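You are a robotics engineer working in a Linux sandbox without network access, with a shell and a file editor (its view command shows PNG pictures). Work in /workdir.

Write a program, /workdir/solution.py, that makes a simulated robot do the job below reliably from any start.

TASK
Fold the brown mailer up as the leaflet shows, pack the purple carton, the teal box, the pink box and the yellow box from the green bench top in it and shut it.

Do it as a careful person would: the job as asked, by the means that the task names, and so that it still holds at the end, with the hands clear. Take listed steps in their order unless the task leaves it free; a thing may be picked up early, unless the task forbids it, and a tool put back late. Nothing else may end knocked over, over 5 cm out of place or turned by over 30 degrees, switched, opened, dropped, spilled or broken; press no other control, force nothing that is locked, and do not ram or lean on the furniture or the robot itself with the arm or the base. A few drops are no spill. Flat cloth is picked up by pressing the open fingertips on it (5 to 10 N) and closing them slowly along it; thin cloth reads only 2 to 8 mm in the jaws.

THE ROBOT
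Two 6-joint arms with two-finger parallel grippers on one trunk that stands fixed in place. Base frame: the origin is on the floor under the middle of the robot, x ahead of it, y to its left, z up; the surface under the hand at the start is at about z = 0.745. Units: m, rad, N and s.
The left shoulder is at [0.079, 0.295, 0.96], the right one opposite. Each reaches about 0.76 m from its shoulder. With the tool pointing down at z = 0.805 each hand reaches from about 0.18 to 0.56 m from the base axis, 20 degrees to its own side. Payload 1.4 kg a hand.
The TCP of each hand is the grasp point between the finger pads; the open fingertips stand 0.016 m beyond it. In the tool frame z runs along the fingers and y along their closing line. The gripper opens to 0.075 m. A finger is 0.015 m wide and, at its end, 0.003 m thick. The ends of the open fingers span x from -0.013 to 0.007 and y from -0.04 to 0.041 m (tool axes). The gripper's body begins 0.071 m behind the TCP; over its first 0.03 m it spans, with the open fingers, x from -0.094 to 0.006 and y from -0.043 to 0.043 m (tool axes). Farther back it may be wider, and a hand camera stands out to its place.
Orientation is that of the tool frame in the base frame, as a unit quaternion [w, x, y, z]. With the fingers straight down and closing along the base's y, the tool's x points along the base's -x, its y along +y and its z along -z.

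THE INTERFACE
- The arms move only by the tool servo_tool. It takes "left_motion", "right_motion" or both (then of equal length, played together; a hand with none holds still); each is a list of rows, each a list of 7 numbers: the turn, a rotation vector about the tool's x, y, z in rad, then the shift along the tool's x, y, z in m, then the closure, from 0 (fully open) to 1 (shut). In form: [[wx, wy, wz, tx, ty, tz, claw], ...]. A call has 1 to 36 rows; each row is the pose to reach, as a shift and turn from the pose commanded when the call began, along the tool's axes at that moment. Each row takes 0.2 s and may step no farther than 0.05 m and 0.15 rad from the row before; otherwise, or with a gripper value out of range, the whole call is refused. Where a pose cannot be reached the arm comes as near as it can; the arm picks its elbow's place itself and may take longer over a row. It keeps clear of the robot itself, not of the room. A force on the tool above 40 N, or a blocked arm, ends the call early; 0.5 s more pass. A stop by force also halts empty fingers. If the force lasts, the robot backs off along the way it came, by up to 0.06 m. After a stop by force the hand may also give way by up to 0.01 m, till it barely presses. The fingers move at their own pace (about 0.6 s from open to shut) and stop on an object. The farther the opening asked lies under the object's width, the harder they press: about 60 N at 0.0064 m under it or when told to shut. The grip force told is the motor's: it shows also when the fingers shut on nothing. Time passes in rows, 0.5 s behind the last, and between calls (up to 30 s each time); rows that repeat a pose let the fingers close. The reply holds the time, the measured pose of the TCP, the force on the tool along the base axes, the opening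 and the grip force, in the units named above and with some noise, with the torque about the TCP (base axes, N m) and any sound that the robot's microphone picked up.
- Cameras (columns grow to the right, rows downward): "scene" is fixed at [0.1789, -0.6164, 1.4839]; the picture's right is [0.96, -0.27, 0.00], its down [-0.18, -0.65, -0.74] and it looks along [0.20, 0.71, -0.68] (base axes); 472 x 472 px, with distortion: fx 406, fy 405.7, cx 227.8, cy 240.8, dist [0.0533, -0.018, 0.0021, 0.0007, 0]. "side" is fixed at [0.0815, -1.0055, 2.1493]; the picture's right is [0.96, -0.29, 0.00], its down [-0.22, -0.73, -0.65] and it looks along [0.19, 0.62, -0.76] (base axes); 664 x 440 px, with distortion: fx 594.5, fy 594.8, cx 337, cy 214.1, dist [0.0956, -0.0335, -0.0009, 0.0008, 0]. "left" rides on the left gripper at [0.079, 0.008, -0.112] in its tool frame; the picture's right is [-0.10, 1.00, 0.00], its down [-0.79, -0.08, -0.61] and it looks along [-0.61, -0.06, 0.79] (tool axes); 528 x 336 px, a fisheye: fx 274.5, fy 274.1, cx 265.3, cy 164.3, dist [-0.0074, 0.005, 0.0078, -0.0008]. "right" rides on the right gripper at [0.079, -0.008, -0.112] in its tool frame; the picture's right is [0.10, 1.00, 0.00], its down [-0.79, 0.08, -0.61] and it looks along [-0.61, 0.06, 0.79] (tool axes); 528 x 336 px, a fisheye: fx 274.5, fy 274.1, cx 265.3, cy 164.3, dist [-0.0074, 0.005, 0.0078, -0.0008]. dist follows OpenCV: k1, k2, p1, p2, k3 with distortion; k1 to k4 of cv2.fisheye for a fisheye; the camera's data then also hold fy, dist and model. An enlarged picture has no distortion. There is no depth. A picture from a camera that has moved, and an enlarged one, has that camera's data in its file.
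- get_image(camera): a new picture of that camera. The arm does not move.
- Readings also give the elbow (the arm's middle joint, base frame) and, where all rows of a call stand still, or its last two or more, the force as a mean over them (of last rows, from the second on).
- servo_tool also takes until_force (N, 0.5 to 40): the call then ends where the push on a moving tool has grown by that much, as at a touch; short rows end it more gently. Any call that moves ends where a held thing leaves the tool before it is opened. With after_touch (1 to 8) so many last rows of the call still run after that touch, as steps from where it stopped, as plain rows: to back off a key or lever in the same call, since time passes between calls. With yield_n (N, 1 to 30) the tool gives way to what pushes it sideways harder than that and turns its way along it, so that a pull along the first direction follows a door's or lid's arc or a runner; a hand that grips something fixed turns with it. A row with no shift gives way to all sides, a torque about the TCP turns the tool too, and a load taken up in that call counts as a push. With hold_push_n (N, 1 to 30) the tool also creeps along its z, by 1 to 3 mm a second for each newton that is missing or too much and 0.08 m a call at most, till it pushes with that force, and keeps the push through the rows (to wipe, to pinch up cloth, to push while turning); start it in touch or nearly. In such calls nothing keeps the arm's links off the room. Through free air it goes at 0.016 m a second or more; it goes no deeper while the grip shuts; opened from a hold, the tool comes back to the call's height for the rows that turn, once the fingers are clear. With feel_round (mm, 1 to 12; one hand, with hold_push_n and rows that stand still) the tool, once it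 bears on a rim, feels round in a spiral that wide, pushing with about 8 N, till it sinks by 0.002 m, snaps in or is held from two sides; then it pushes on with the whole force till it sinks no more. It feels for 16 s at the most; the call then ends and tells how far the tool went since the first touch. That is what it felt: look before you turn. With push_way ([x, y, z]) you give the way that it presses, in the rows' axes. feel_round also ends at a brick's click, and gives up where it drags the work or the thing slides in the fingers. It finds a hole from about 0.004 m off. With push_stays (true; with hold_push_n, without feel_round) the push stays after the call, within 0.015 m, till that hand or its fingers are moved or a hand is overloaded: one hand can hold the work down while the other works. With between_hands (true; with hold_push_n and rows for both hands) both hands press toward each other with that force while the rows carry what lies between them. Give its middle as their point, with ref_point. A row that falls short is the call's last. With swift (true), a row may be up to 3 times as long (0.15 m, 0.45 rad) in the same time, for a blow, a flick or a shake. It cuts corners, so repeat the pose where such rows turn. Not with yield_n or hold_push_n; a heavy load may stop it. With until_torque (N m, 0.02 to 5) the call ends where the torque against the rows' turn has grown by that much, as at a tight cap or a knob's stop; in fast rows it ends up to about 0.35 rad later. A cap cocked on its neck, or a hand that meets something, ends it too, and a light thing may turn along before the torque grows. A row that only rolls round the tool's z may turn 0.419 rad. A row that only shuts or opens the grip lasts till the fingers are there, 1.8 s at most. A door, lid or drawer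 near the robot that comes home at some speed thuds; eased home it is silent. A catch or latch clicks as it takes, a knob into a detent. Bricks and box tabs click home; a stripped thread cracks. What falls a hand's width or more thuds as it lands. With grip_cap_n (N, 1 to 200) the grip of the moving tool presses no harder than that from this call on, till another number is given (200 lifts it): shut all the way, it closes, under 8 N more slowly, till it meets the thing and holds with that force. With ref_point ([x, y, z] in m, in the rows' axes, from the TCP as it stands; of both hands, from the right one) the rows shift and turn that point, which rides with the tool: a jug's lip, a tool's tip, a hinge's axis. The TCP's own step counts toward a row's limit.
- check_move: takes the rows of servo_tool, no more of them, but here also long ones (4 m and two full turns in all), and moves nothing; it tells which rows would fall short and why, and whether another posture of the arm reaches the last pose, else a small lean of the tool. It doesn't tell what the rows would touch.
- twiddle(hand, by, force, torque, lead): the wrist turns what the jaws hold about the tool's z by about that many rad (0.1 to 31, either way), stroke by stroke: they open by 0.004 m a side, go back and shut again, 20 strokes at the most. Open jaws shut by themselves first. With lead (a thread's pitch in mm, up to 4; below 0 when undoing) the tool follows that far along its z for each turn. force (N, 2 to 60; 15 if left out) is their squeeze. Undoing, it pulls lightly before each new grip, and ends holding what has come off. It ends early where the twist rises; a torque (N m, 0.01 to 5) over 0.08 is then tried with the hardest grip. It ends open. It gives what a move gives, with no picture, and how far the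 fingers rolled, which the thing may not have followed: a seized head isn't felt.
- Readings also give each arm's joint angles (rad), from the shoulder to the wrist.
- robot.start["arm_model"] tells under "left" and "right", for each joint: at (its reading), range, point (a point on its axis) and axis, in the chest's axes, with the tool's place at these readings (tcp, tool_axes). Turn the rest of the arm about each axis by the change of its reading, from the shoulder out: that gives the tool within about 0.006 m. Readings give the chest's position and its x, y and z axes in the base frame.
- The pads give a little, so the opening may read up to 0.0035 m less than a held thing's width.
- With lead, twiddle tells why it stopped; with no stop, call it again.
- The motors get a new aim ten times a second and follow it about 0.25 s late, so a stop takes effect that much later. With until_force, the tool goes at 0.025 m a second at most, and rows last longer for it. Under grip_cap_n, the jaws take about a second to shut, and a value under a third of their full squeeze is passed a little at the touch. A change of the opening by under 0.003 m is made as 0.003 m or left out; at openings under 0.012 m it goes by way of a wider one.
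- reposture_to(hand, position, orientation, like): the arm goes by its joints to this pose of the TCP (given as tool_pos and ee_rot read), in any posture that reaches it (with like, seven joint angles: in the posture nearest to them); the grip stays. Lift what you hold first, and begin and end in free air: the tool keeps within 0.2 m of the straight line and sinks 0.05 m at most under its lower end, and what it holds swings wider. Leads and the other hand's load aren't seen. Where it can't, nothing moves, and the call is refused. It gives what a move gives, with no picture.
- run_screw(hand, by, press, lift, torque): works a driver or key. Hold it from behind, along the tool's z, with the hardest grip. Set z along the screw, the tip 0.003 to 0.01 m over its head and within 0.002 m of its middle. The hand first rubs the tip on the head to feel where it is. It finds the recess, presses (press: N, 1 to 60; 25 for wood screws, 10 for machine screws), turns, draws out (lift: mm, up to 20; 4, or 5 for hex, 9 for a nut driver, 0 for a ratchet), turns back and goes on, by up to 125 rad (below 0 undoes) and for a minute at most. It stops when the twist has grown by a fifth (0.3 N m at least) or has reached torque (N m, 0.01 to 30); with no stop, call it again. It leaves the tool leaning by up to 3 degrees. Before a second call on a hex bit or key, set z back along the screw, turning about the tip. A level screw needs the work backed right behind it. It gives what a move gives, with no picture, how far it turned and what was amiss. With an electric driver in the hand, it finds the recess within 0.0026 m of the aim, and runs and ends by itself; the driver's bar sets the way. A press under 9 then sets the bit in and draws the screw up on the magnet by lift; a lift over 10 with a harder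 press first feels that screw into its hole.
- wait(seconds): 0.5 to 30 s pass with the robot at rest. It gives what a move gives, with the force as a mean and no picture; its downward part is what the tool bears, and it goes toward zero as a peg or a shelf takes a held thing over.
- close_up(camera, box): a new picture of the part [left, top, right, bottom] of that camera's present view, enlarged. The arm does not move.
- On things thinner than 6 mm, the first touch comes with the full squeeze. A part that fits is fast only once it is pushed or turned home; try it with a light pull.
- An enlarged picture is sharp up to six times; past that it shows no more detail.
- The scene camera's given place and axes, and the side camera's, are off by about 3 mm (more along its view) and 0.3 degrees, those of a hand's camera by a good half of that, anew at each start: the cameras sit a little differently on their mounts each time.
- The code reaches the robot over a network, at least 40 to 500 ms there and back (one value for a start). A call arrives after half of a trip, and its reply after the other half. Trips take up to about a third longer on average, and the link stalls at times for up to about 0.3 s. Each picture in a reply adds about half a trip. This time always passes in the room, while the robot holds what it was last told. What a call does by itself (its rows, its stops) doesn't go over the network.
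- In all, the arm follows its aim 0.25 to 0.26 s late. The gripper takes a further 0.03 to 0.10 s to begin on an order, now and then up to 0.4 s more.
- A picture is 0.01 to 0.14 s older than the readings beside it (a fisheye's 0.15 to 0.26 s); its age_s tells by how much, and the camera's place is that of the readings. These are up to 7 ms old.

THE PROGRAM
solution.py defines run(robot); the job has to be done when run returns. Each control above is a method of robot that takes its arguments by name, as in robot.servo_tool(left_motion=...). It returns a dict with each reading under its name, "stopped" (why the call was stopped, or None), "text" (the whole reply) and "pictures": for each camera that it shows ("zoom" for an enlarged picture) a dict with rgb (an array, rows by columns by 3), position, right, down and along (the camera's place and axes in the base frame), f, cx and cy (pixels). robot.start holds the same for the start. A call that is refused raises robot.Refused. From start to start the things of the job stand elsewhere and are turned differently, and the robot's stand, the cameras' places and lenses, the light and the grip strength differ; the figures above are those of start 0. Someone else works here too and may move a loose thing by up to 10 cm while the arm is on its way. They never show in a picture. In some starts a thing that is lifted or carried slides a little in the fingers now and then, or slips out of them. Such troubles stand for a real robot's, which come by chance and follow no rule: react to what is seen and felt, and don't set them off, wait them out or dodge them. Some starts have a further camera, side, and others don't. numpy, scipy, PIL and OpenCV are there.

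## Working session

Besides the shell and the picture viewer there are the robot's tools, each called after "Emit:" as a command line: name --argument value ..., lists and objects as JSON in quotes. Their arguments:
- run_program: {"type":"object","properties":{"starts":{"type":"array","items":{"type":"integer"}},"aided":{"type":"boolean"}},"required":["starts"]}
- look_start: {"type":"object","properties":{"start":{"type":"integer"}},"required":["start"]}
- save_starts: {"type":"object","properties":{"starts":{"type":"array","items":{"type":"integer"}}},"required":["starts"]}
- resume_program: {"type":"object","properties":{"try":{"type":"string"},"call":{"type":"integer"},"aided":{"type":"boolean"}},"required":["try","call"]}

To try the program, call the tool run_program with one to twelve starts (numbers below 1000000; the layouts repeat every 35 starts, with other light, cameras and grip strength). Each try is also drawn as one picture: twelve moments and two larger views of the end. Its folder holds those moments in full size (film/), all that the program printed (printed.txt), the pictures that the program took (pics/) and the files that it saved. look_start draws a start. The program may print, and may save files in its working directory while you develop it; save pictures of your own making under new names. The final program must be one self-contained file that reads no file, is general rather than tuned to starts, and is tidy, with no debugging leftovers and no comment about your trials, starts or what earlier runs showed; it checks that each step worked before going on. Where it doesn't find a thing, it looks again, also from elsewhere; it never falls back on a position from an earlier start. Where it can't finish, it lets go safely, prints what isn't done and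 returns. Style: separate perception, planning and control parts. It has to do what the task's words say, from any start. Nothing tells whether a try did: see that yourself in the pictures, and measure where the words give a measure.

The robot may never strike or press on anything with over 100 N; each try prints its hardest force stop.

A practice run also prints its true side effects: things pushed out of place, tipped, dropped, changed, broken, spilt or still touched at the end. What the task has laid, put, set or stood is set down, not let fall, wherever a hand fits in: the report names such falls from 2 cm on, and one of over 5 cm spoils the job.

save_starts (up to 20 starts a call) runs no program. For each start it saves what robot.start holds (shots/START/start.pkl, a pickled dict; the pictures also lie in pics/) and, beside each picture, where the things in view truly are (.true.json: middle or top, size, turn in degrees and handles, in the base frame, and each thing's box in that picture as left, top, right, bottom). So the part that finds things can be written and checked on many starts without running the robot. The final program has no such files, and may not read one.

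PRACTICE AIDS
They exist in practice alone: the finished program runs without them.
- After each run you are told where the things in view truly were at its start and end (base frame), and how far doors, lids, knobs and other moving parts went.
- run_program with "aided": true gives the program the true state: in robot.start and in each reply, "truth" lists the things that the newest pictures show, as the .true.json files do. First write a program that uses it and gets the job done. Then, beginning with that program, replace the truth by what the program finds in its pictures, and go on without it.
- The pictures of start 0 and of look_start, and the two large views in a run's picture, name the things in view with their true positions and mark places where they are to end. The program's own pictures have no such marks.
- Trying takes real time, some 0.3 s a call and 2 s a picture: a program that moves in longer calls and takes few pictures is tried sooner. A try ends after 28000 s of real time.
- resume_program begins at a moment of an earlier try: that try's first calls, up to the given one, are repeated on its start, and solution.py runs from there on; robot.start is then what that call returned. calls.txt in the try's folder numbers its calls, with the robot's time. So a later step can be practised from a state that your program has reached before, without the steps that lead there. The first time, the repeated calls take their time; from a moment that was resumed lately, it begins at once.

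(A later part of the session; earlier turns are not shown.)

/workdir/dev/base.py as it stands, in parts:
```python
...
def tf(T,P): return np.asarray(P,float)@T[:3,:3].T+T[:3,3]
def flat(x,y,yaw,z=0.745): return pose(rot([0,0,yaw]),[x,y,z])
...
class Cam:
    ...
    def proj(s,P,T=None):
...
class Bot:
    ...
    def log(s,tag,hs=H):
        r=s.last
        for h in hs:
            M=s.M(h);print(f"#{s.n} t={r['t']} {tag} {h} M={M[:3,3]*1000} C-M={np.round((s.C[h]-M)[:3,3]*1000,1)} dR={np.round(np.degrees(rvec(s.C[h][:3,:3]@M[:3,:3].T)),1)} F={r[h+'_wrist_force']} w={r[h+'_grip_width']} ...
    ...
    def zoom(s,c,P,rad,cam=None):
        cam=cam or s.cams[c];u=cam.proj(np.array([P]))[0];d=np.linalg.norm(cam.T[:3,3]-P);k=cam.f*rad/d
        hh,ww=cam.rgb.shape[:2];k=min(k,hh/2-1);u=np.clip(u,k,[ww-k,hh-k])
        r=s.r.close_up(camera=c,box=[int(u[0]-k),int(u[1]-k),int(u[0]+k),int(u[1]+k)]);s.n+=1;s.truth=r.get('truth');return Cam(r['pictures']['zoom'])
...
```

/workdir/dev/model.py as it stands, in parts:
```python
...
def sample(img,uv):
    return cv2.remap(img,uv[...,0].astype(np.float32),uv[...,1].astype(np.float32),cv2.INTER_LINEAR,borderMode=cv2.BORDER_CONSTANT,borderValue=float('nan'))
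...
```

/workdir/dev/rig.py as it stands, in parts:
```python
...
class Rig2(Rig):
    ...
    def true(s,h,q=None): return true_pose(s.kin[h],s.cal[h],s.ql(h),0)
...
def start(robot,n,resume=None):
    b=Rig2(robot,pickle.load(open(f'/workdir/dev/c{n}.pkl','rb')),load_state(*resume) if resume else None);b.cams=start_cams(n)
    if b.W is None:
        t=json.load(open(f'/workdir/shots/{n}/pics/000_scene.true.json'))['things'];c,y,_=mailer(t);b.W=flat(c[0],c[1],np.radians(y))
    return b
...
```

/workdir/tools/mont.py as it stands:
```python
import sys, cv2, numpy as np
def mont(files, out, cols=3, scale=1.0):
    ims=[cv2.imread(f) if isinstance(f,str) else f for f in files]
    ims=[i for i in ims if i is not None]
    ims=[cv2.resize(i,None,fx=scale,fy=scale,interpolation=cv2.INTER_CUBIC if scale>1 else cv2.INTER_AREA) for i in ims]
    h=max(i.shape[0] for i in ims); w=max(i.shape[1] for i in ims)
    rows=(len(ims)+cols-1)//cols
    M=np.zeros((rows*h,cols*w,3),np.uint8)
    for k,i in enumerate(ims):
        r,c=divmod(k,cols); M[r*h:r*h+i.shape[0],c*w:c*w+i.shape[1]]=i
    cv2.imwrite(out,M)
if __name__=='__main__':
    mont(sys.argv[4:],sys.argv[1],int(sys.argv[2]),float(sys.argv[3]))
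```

View /workdir/v/a.png

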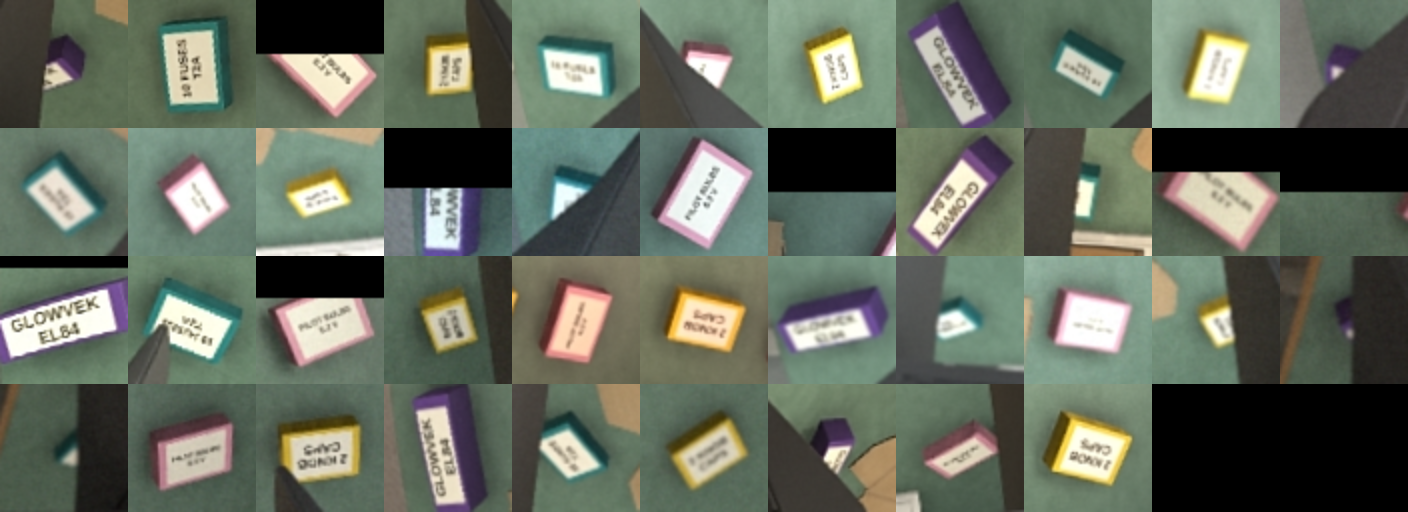

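```bash
cd /workdir; cat > /tmp/col2.py <<'E'
import sys; sys.path.insert(0,'/workdir/dev');sys.path.insert(0,'tools')
from model import *
from mont import mont
def lc(rgb):
    f=np.log(rgb.astype(np.float32)+8);return np.stack([f[...,0]-f[...,1],f[...,2]-f[...,1]],-1)
out=[]
for n in range(40):
    st=pickle.load(open(f'shots/{n}/start.pkl','rb'))
    cam=Cam(st['pictures']['scene']);T={t['name']:t for t in json.load(open(f'shots/{n}/pics/000_scene.true.json'))['things']}
    if 'brown mailer' not in T: print(n,'none');continue
    m=T['brown mailer'];W=flat(*m['centre'][:2],np.radians(m['yaw']));L=lc(cv2.GaussianBlur(cam.rgb,(0,0),1))
    g=np.array([(x,y,0) for x in np.arange(-.07,.07,.01) for y in np.arange(-.1,.28,.01)]);v=sample(L,cam.proj(tf(W,g))[None])[0];v=v[v[:,0]>.08]
    s=np.nanpercentile(v,[10,90],axis=0) if len(v) else np.zeros((2,2))
    if s[1,0]-s[0,0]>.04: print(n,np.round(s.ravel(),2))
for n,c in((7,'scene'),(7,'left'),(14,'left'),(14,'scene')):
    rgb=pickle.load(open(f'shots/{n}/start.pkl','rb'))['pictures'][c]['rgb'];L=lc(cv2.GaussianBlur(rgb,(0,0),1))
    a=L[...,0]+.83*L[...,1];b=(L[...,0]-L[...,1])/2
    out+=[cv2.resize(x,(420,280)) for x in(rgb[:,:,::-1],cv2.applyColorMap(np.clip((a+.45)*400,0,255).astype(np.uint8),cv2.COLORMAP_JET),cv2.applyColorMap(np.clip((b+.15)*320,0,255).astype(np.uint8),cv2.COLORMAP_JET))]
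mont(out,'v/a.png',3)
E
python3 /tmp/col2.py
```

```text
35 [ 0.18 -0.35  0.22 -0.27]
```

View /workdir/v/a.png

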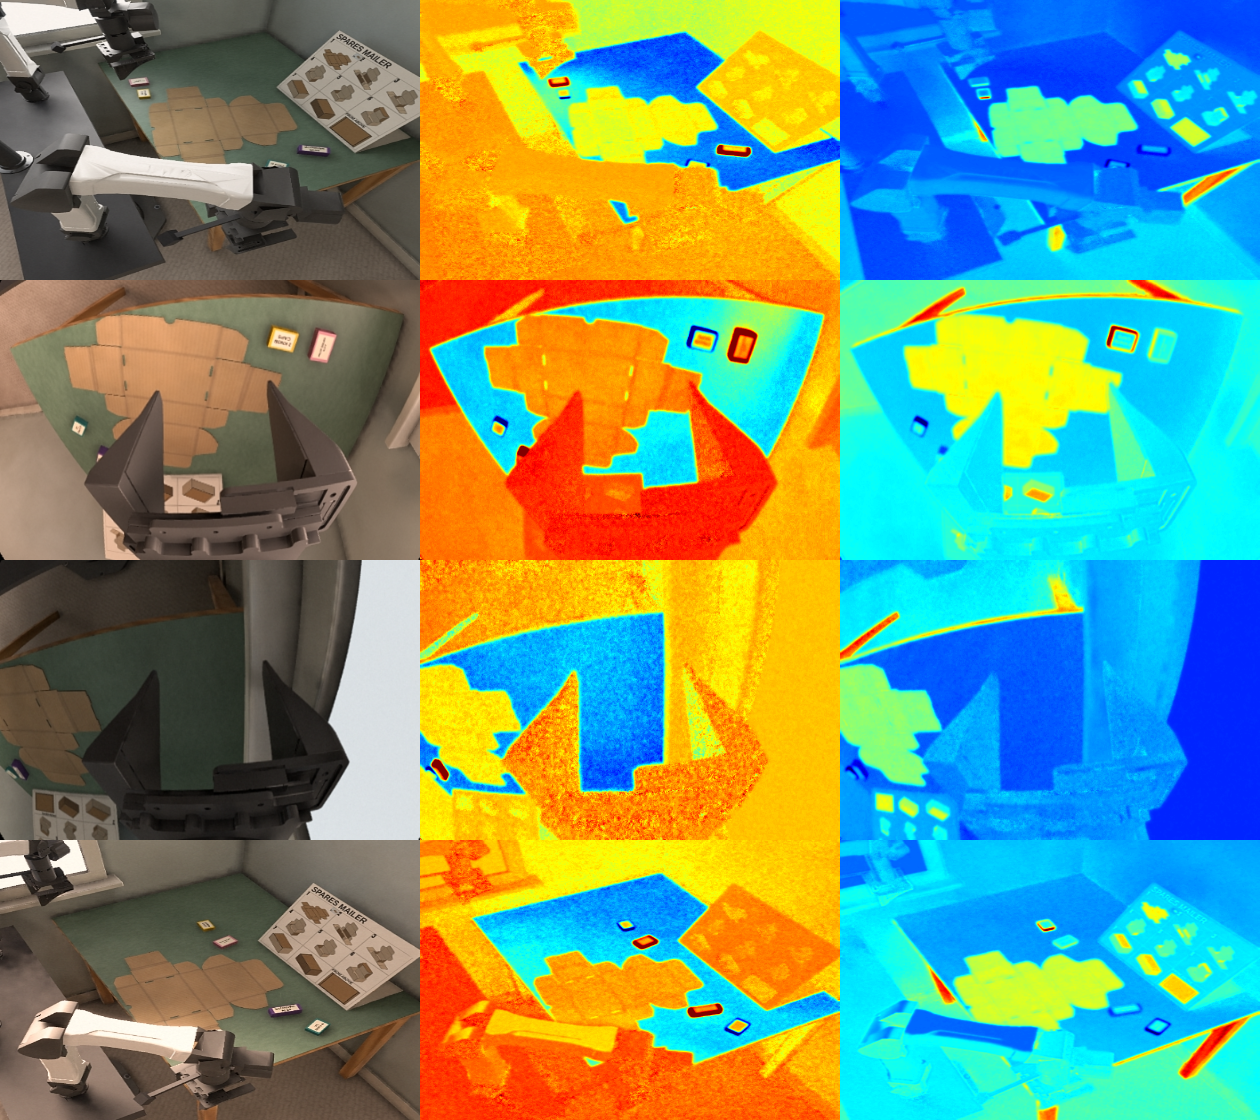

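```bash
cd /workdir; ls runs/050_start24/pics/*.png | tail -12 | xargs -n1 basename | tr '\n' ' '; python3 tools/mont.py v/a.png 3 1 $(ls runs/048_start24/pics/*zoom.png | tail -1) $(ls runs/050_start24/pics/*zoom.png | tail -1) $(ls runs/049_start24/pics/*zoom.png | tail -4| head -2) $(ls runs/058_start24/pics/*zoom.png | tail -3 | head -1) $(ls runs/067_start24/pics/*zoom.png | tail -1); python3 -c "
import cv2,glob
print({cv2.imread(f).shape for f in glob.glob('/workdir/runs/0[0-6]*/pics/*zoom.png')[::7]})"
```

```text
130_zoom.png 141_zoom.png {(528, 528, 3), (441, 664, 3), (472, 472, 3)}
```

View /workdir/v/a.png

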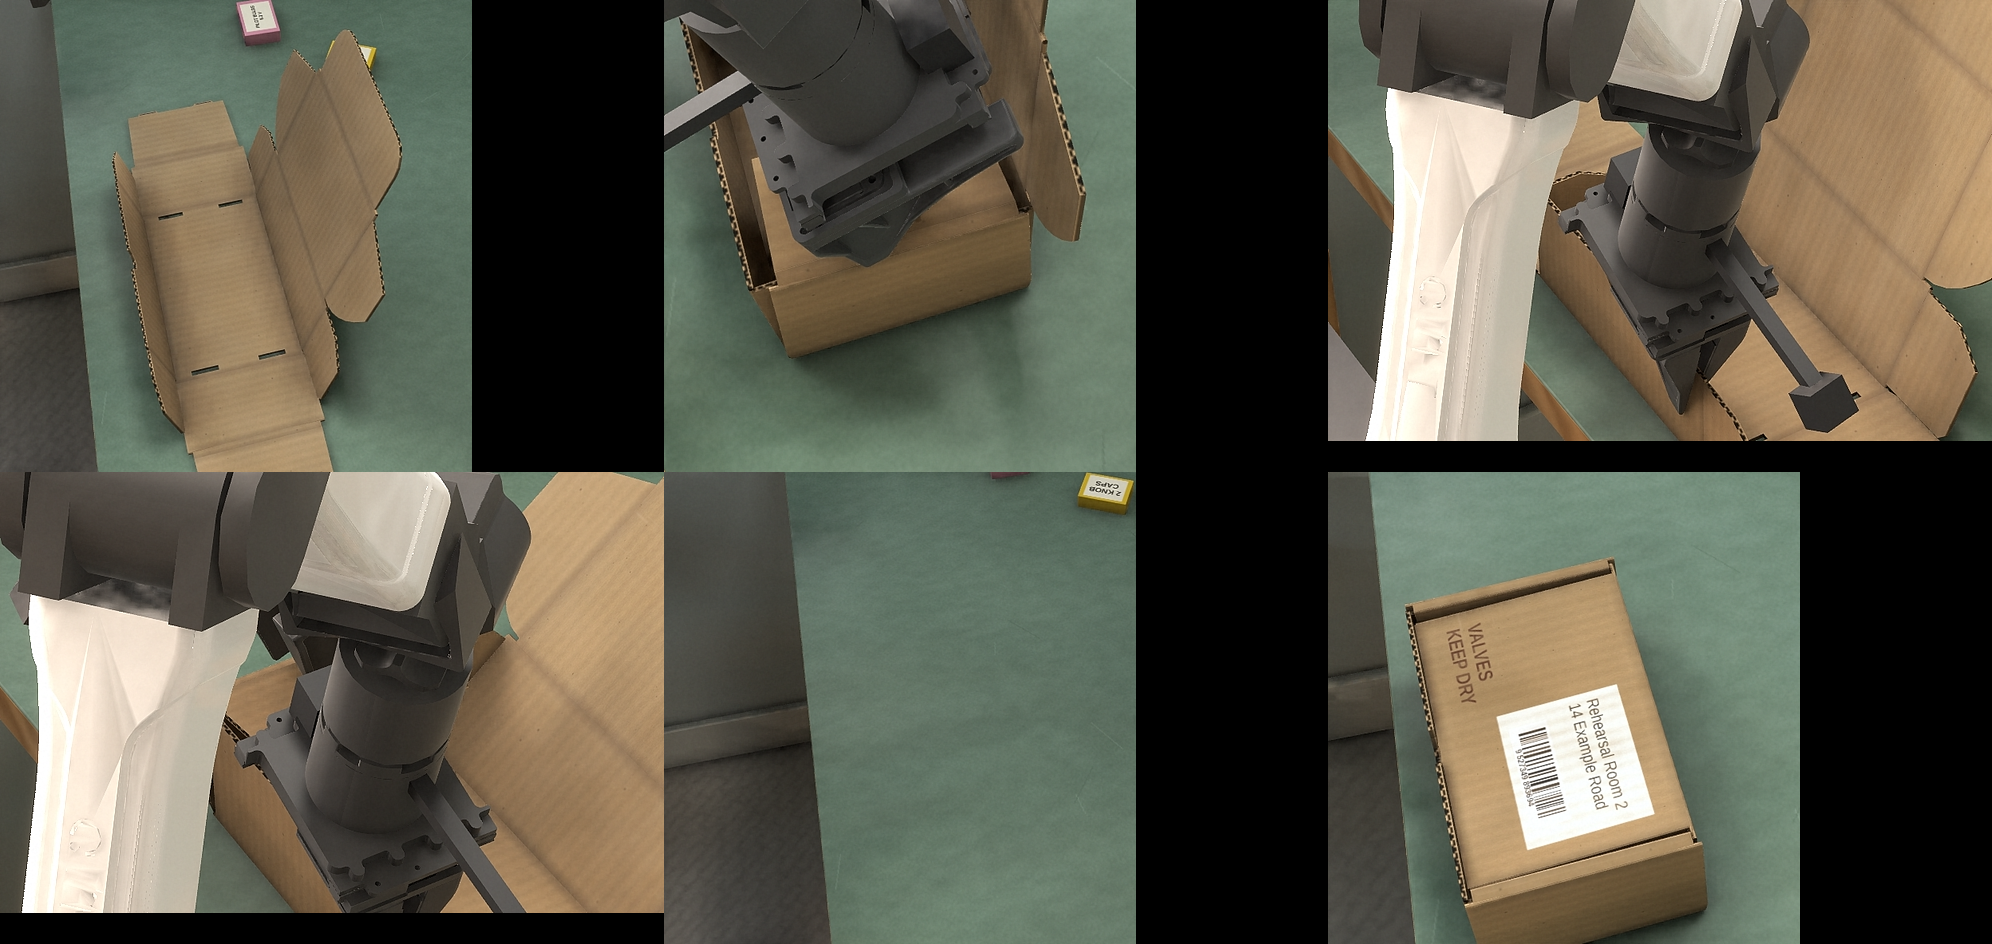

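```bash
cd /workdir; cat runs/*/log.txt runs/*/printed.txt 2>/dev/null | grep -o -i -E "(stopped in row.*|.{60}out of reach.{160}|heard.{60})" | sed -E 's/[0-9]+(\.[0-9]+)?/N/g' | sort | uniq -c | sort -rn | head -12 | cut -c1-300; grep -h -A1 click runs/058_start24/log.txt | cut -c1-60,200-420 | head -4; python3 - <<'E'
import glob,json,cv2
for f in sorted(glob.glob('/workdir/runs/0[0-4]*/pics/*zoom.json')):
    j=json.load(open(f))
    if j['position'][2]<1.2: print(f,j);break
E
grep -l close_up runs/0[0-3]*/calls.txt | head -2; head -5 runs/026_start24/calls.txt; cat runs/058_start24/log.txt | cut -c1-150 | sed -n 1,22p
```

```text
      6 stopped in row N (right hand): the force on the tool passed its limit at N N (the readings are from after the stop); the commanded pose is now the measured one
      3 stopped in row N (right hand): the held thing left the tool; the commanded pose is now the measured one
      2 stopped in row N (left hand): the arm was blocked (forearm on something outside); the commanded pose is now the measured one 
      1 stopped in row N (right hand): the force on the tool passed its limit at N N (the readings are from after the stop); the commanded pose is now the measured one stops so far: N, the hardest at N N
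      1 stopped in row N (right hand): the arm was blocked (hand on something outside); the commanded pose is now the measured one
      1 stopped in row N (left hand): the force on the tool passed its limit at N N (the readings are from after the stop); the commanded pose is now the measured one
      1 .N, N, N] -N N front=N Router=N left hand out of reach, approached as far as the arm can: row N (row N: the arm would meet the other arm; short by N m and N rad) right hand out of reach, approached as far a
#104 cap10 z8 r(93 -19 1) e(-2 -9 -7) r(-2 1 0) F(1.1 -0.6 -89.5 Rinner=98.9 Router=89.7 Rwall_top=81.5 heard: click, click
click, click
#105 rest r(97 -19 5) e(2 -9 -7) r(-2 0 0) F(0.4 0.4 2.4) R(nner=98.9 Router=89.7 Rwall_top=81.5
--
/workdir/runs/004_start3/pics/005_zoom.json {'position': [0.2027, 0.1891, 1.076], 'right': [0.1069, 0.9943, 0.0074], 'down': [0.7803, -0.0886, 0.619], 'along': [0.6161, -0.0604, -0.7854], 'f': 477.7, 'cx': 266.9, 'cy': 222.1, 'age_s': 0.238}
runs/003_start3/calls.txt
runs/004_start3/calls.txt
1 3.3 s servo_tool
2 7.1 s servo_tool
3 8.9 s servo_tool
4 11.9 s servo_tool
5 13.7 s servo_tool
#98 135 r(81 -13 52) e(-7 -3 3) r(-1 2 1) F(-0.1 1.5 -5.2) R(4 -5 4) w44.0 | [0.4, -0.01, 0.746] -84.0 0 Lback_ear=83.9 Lfront_ear=84.2 Llid_wing=-1.3
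#99 165 r(89 -15 22) e(-1 -5 -4) r(-1 1 -0) F(1.9 -0.4 -0.5) R(3 -4 4) w28.6 | [0.4, -0.011, 0.746] -84.0 0 Lback_ear=83.9 Lfront_ear=84.2 Llid_wing=-
#100 squeeze l(-94 29 31) e(8 -1 1) r(0 -1 0) F(-0.4 1.9 -11.2) R(-3 -1 10) w2.2 r(97 -11 30) e(2 -1 -8) r(0 -0 0) F(0.5 -2.0 5.6) R(1 -5 -4) w8.4 | [
#101 cap15 z38 r(92 -17 21) e(-3 -7 -17) r(-2 1 0) F(2.3 -3.4 -14.9) R(-2 1 14) w8.8 | [0.4, -0.014, 0.746] -84.0 0 Lback_ear=83.6 Lfront_ear=83.3 Lli
#102 cap15 z28 r(92 -19 18) e(-2 -9 -10) r(-2 1 0) F(1.7 -1.9 -19.1) R(-4 4 23) w9.0 | [0.4, -0.014, 0.746] -84.0 0 Lback_ear=83.7 Lfront_ear=83.3 Lli
#103 cap13 z18 r(93 -18 16) e(-2 -8 -2) r(-2 1 0) F(0.7 -0.2 -21.0) R(-2 1 24) w9.2 | [0.4, -0.014, 0.746] -84.0 0 Lback_ear=83.7 Lfront_ear=83.3 Llid
#104 cap10 z8 r(93 -19 1) e(-2 -9 -7) r(-2 1 0) F(1.1 -0.6 -13.4) R(-2 1 17) w9.2 | [0.4, -0.014, 0.746] -84.0 0 Lback_ear=83.8 Lfront_ear=83.2 Llid_w
click, click
#105 rest r(97 -19 5) e(2 -9 -7) r(-2 0 0) F(0.4 0.4 2.4) R(-0 -1 -6) w9.2 | [0.4, -0.014, 0.748] -84.0 1 Lback_ear=83.9 Lfront_ear=83.2 Llid_wing=-1.
#106 open r(95 -15 11) e(0 -5 -1) r(-1 1 0) F(0.1 0.9 -0.7) R(1 -2 -4) w24.2 | [0.4, -0.014, 0.748] -84.0 1 Lback_ear=83.7 Lfront_ear=83.2 Llid_wing=-
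#108 regrip r(95 -7 46) e(-0 3 1) r(1 0 -0) F(-0.0 -0.5 0.2) R(-3 6 0) w8.8 | [0.4, -0.014, 0.748] -84.0 1 Lback_ear=83.7 Lfront_ear=83.2 Llid_wing=-1
#109 free l(-290 -62 168) e(3 7 -2) r(2 -0 1) F(-0.4 -0.9 1.8) R(-0 -6 -3) w0.0 | [0.4, -0.015, 0.747] -84.0 1 back=87.2 front=87.7 Lfront_ear=83.2 li
#110 move r(96 -9 48) e(1 -2 -1) r(-0 -0 2) F(0.1 0.1 0.4) R(1 0 -4) w8.8 | [0.395, -0.001, 0.748] -92.0 2 back=87.3 front=87.8 Lfront_ear=83.2 lid=-1
#111 roll l(-275 -8 15) e(0 2 1) r(1 0 -0) F(-0.2 -0.2 -0.0) R(3 -6 3) w0.0 r(107 -6 47) e(5 1 0) r(0 -1 0) F(-1.1 0.1 -0.8) R(-4 4 -2) w8.8 | [0.4, -
#113 flat l(-211 -12 23) e(1 -2 -4) r(-1 0 0) F(-0.8 -0.4 1.4) R(-5 6 -5) w0.0 r(90 -8 45) e(-5 -1 -1) r(0 1 1) F(1.4 -1.1 -7.6) R(2 -3 8) w8.8 | [0.4
#114 outer l(-74 -11 103) e(-4 -1 0) r(-0 1 0) F(1.6 0.3 -1.4) R(-6 -6 3) w0.0 | [0.401, -0.003, 0.747] -92.0 0 Lfront_ear=90.0 Linner=12.7 Llid_wing=
#115 135 l(-78 -8 53) e(10 2 4) r(0 -2 -0) F(-0.6 0.5 -4.2) R(-4 -4 5) w44.2 | [0.401, -0.003, 0.746] -92.0 0 Lback_ear=89.1 Lfront_ear=89.1 Linner=34
#116 165 l(-84 -9 25) e(6 1 -1) r(-0 -1 0) F(-2.1 -0.3 -1.7) R(-4 -5 4) w28.6 | [0.401, -0.003, 0.746] -92.0 0 Lback_ear=89.5 Lfront_ear=89.5 Linner=6
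#117 squeeze l(-91 -4 32) e(3 6 -6) r(2 1 -2) F(-0.8 -2.1 4.3) R(-2 -8 -3) w8.4 r(98 -9 44) e(0 -0 -2) r(-0 0 -1) F(0.5 -1.1 -8.0) R(2 -1 10) w8.8 | [
#118 cap15 z38 l(-88 -5 28) e(7 5 -10) r(1 -0 -2) F(-1.4 -2.1 -19.5) R(-1 -3 19) w9.0 | [0.402, -0.002, 0.746] -93.0 0 Lback_ear=89.6 Lfront_ear=89.6 
#119 cap15 z28 l(-89 -7 23) e(5 3 -5) r(1 -1 -1) F(-1.2 -1.8 -20.2) R(2 1 24) w9.2 | [0.402, -0.002, 0.746] -93.0 0 Lback_ear=89.5 Lfront_ear=89.5 Lin
click, click
```

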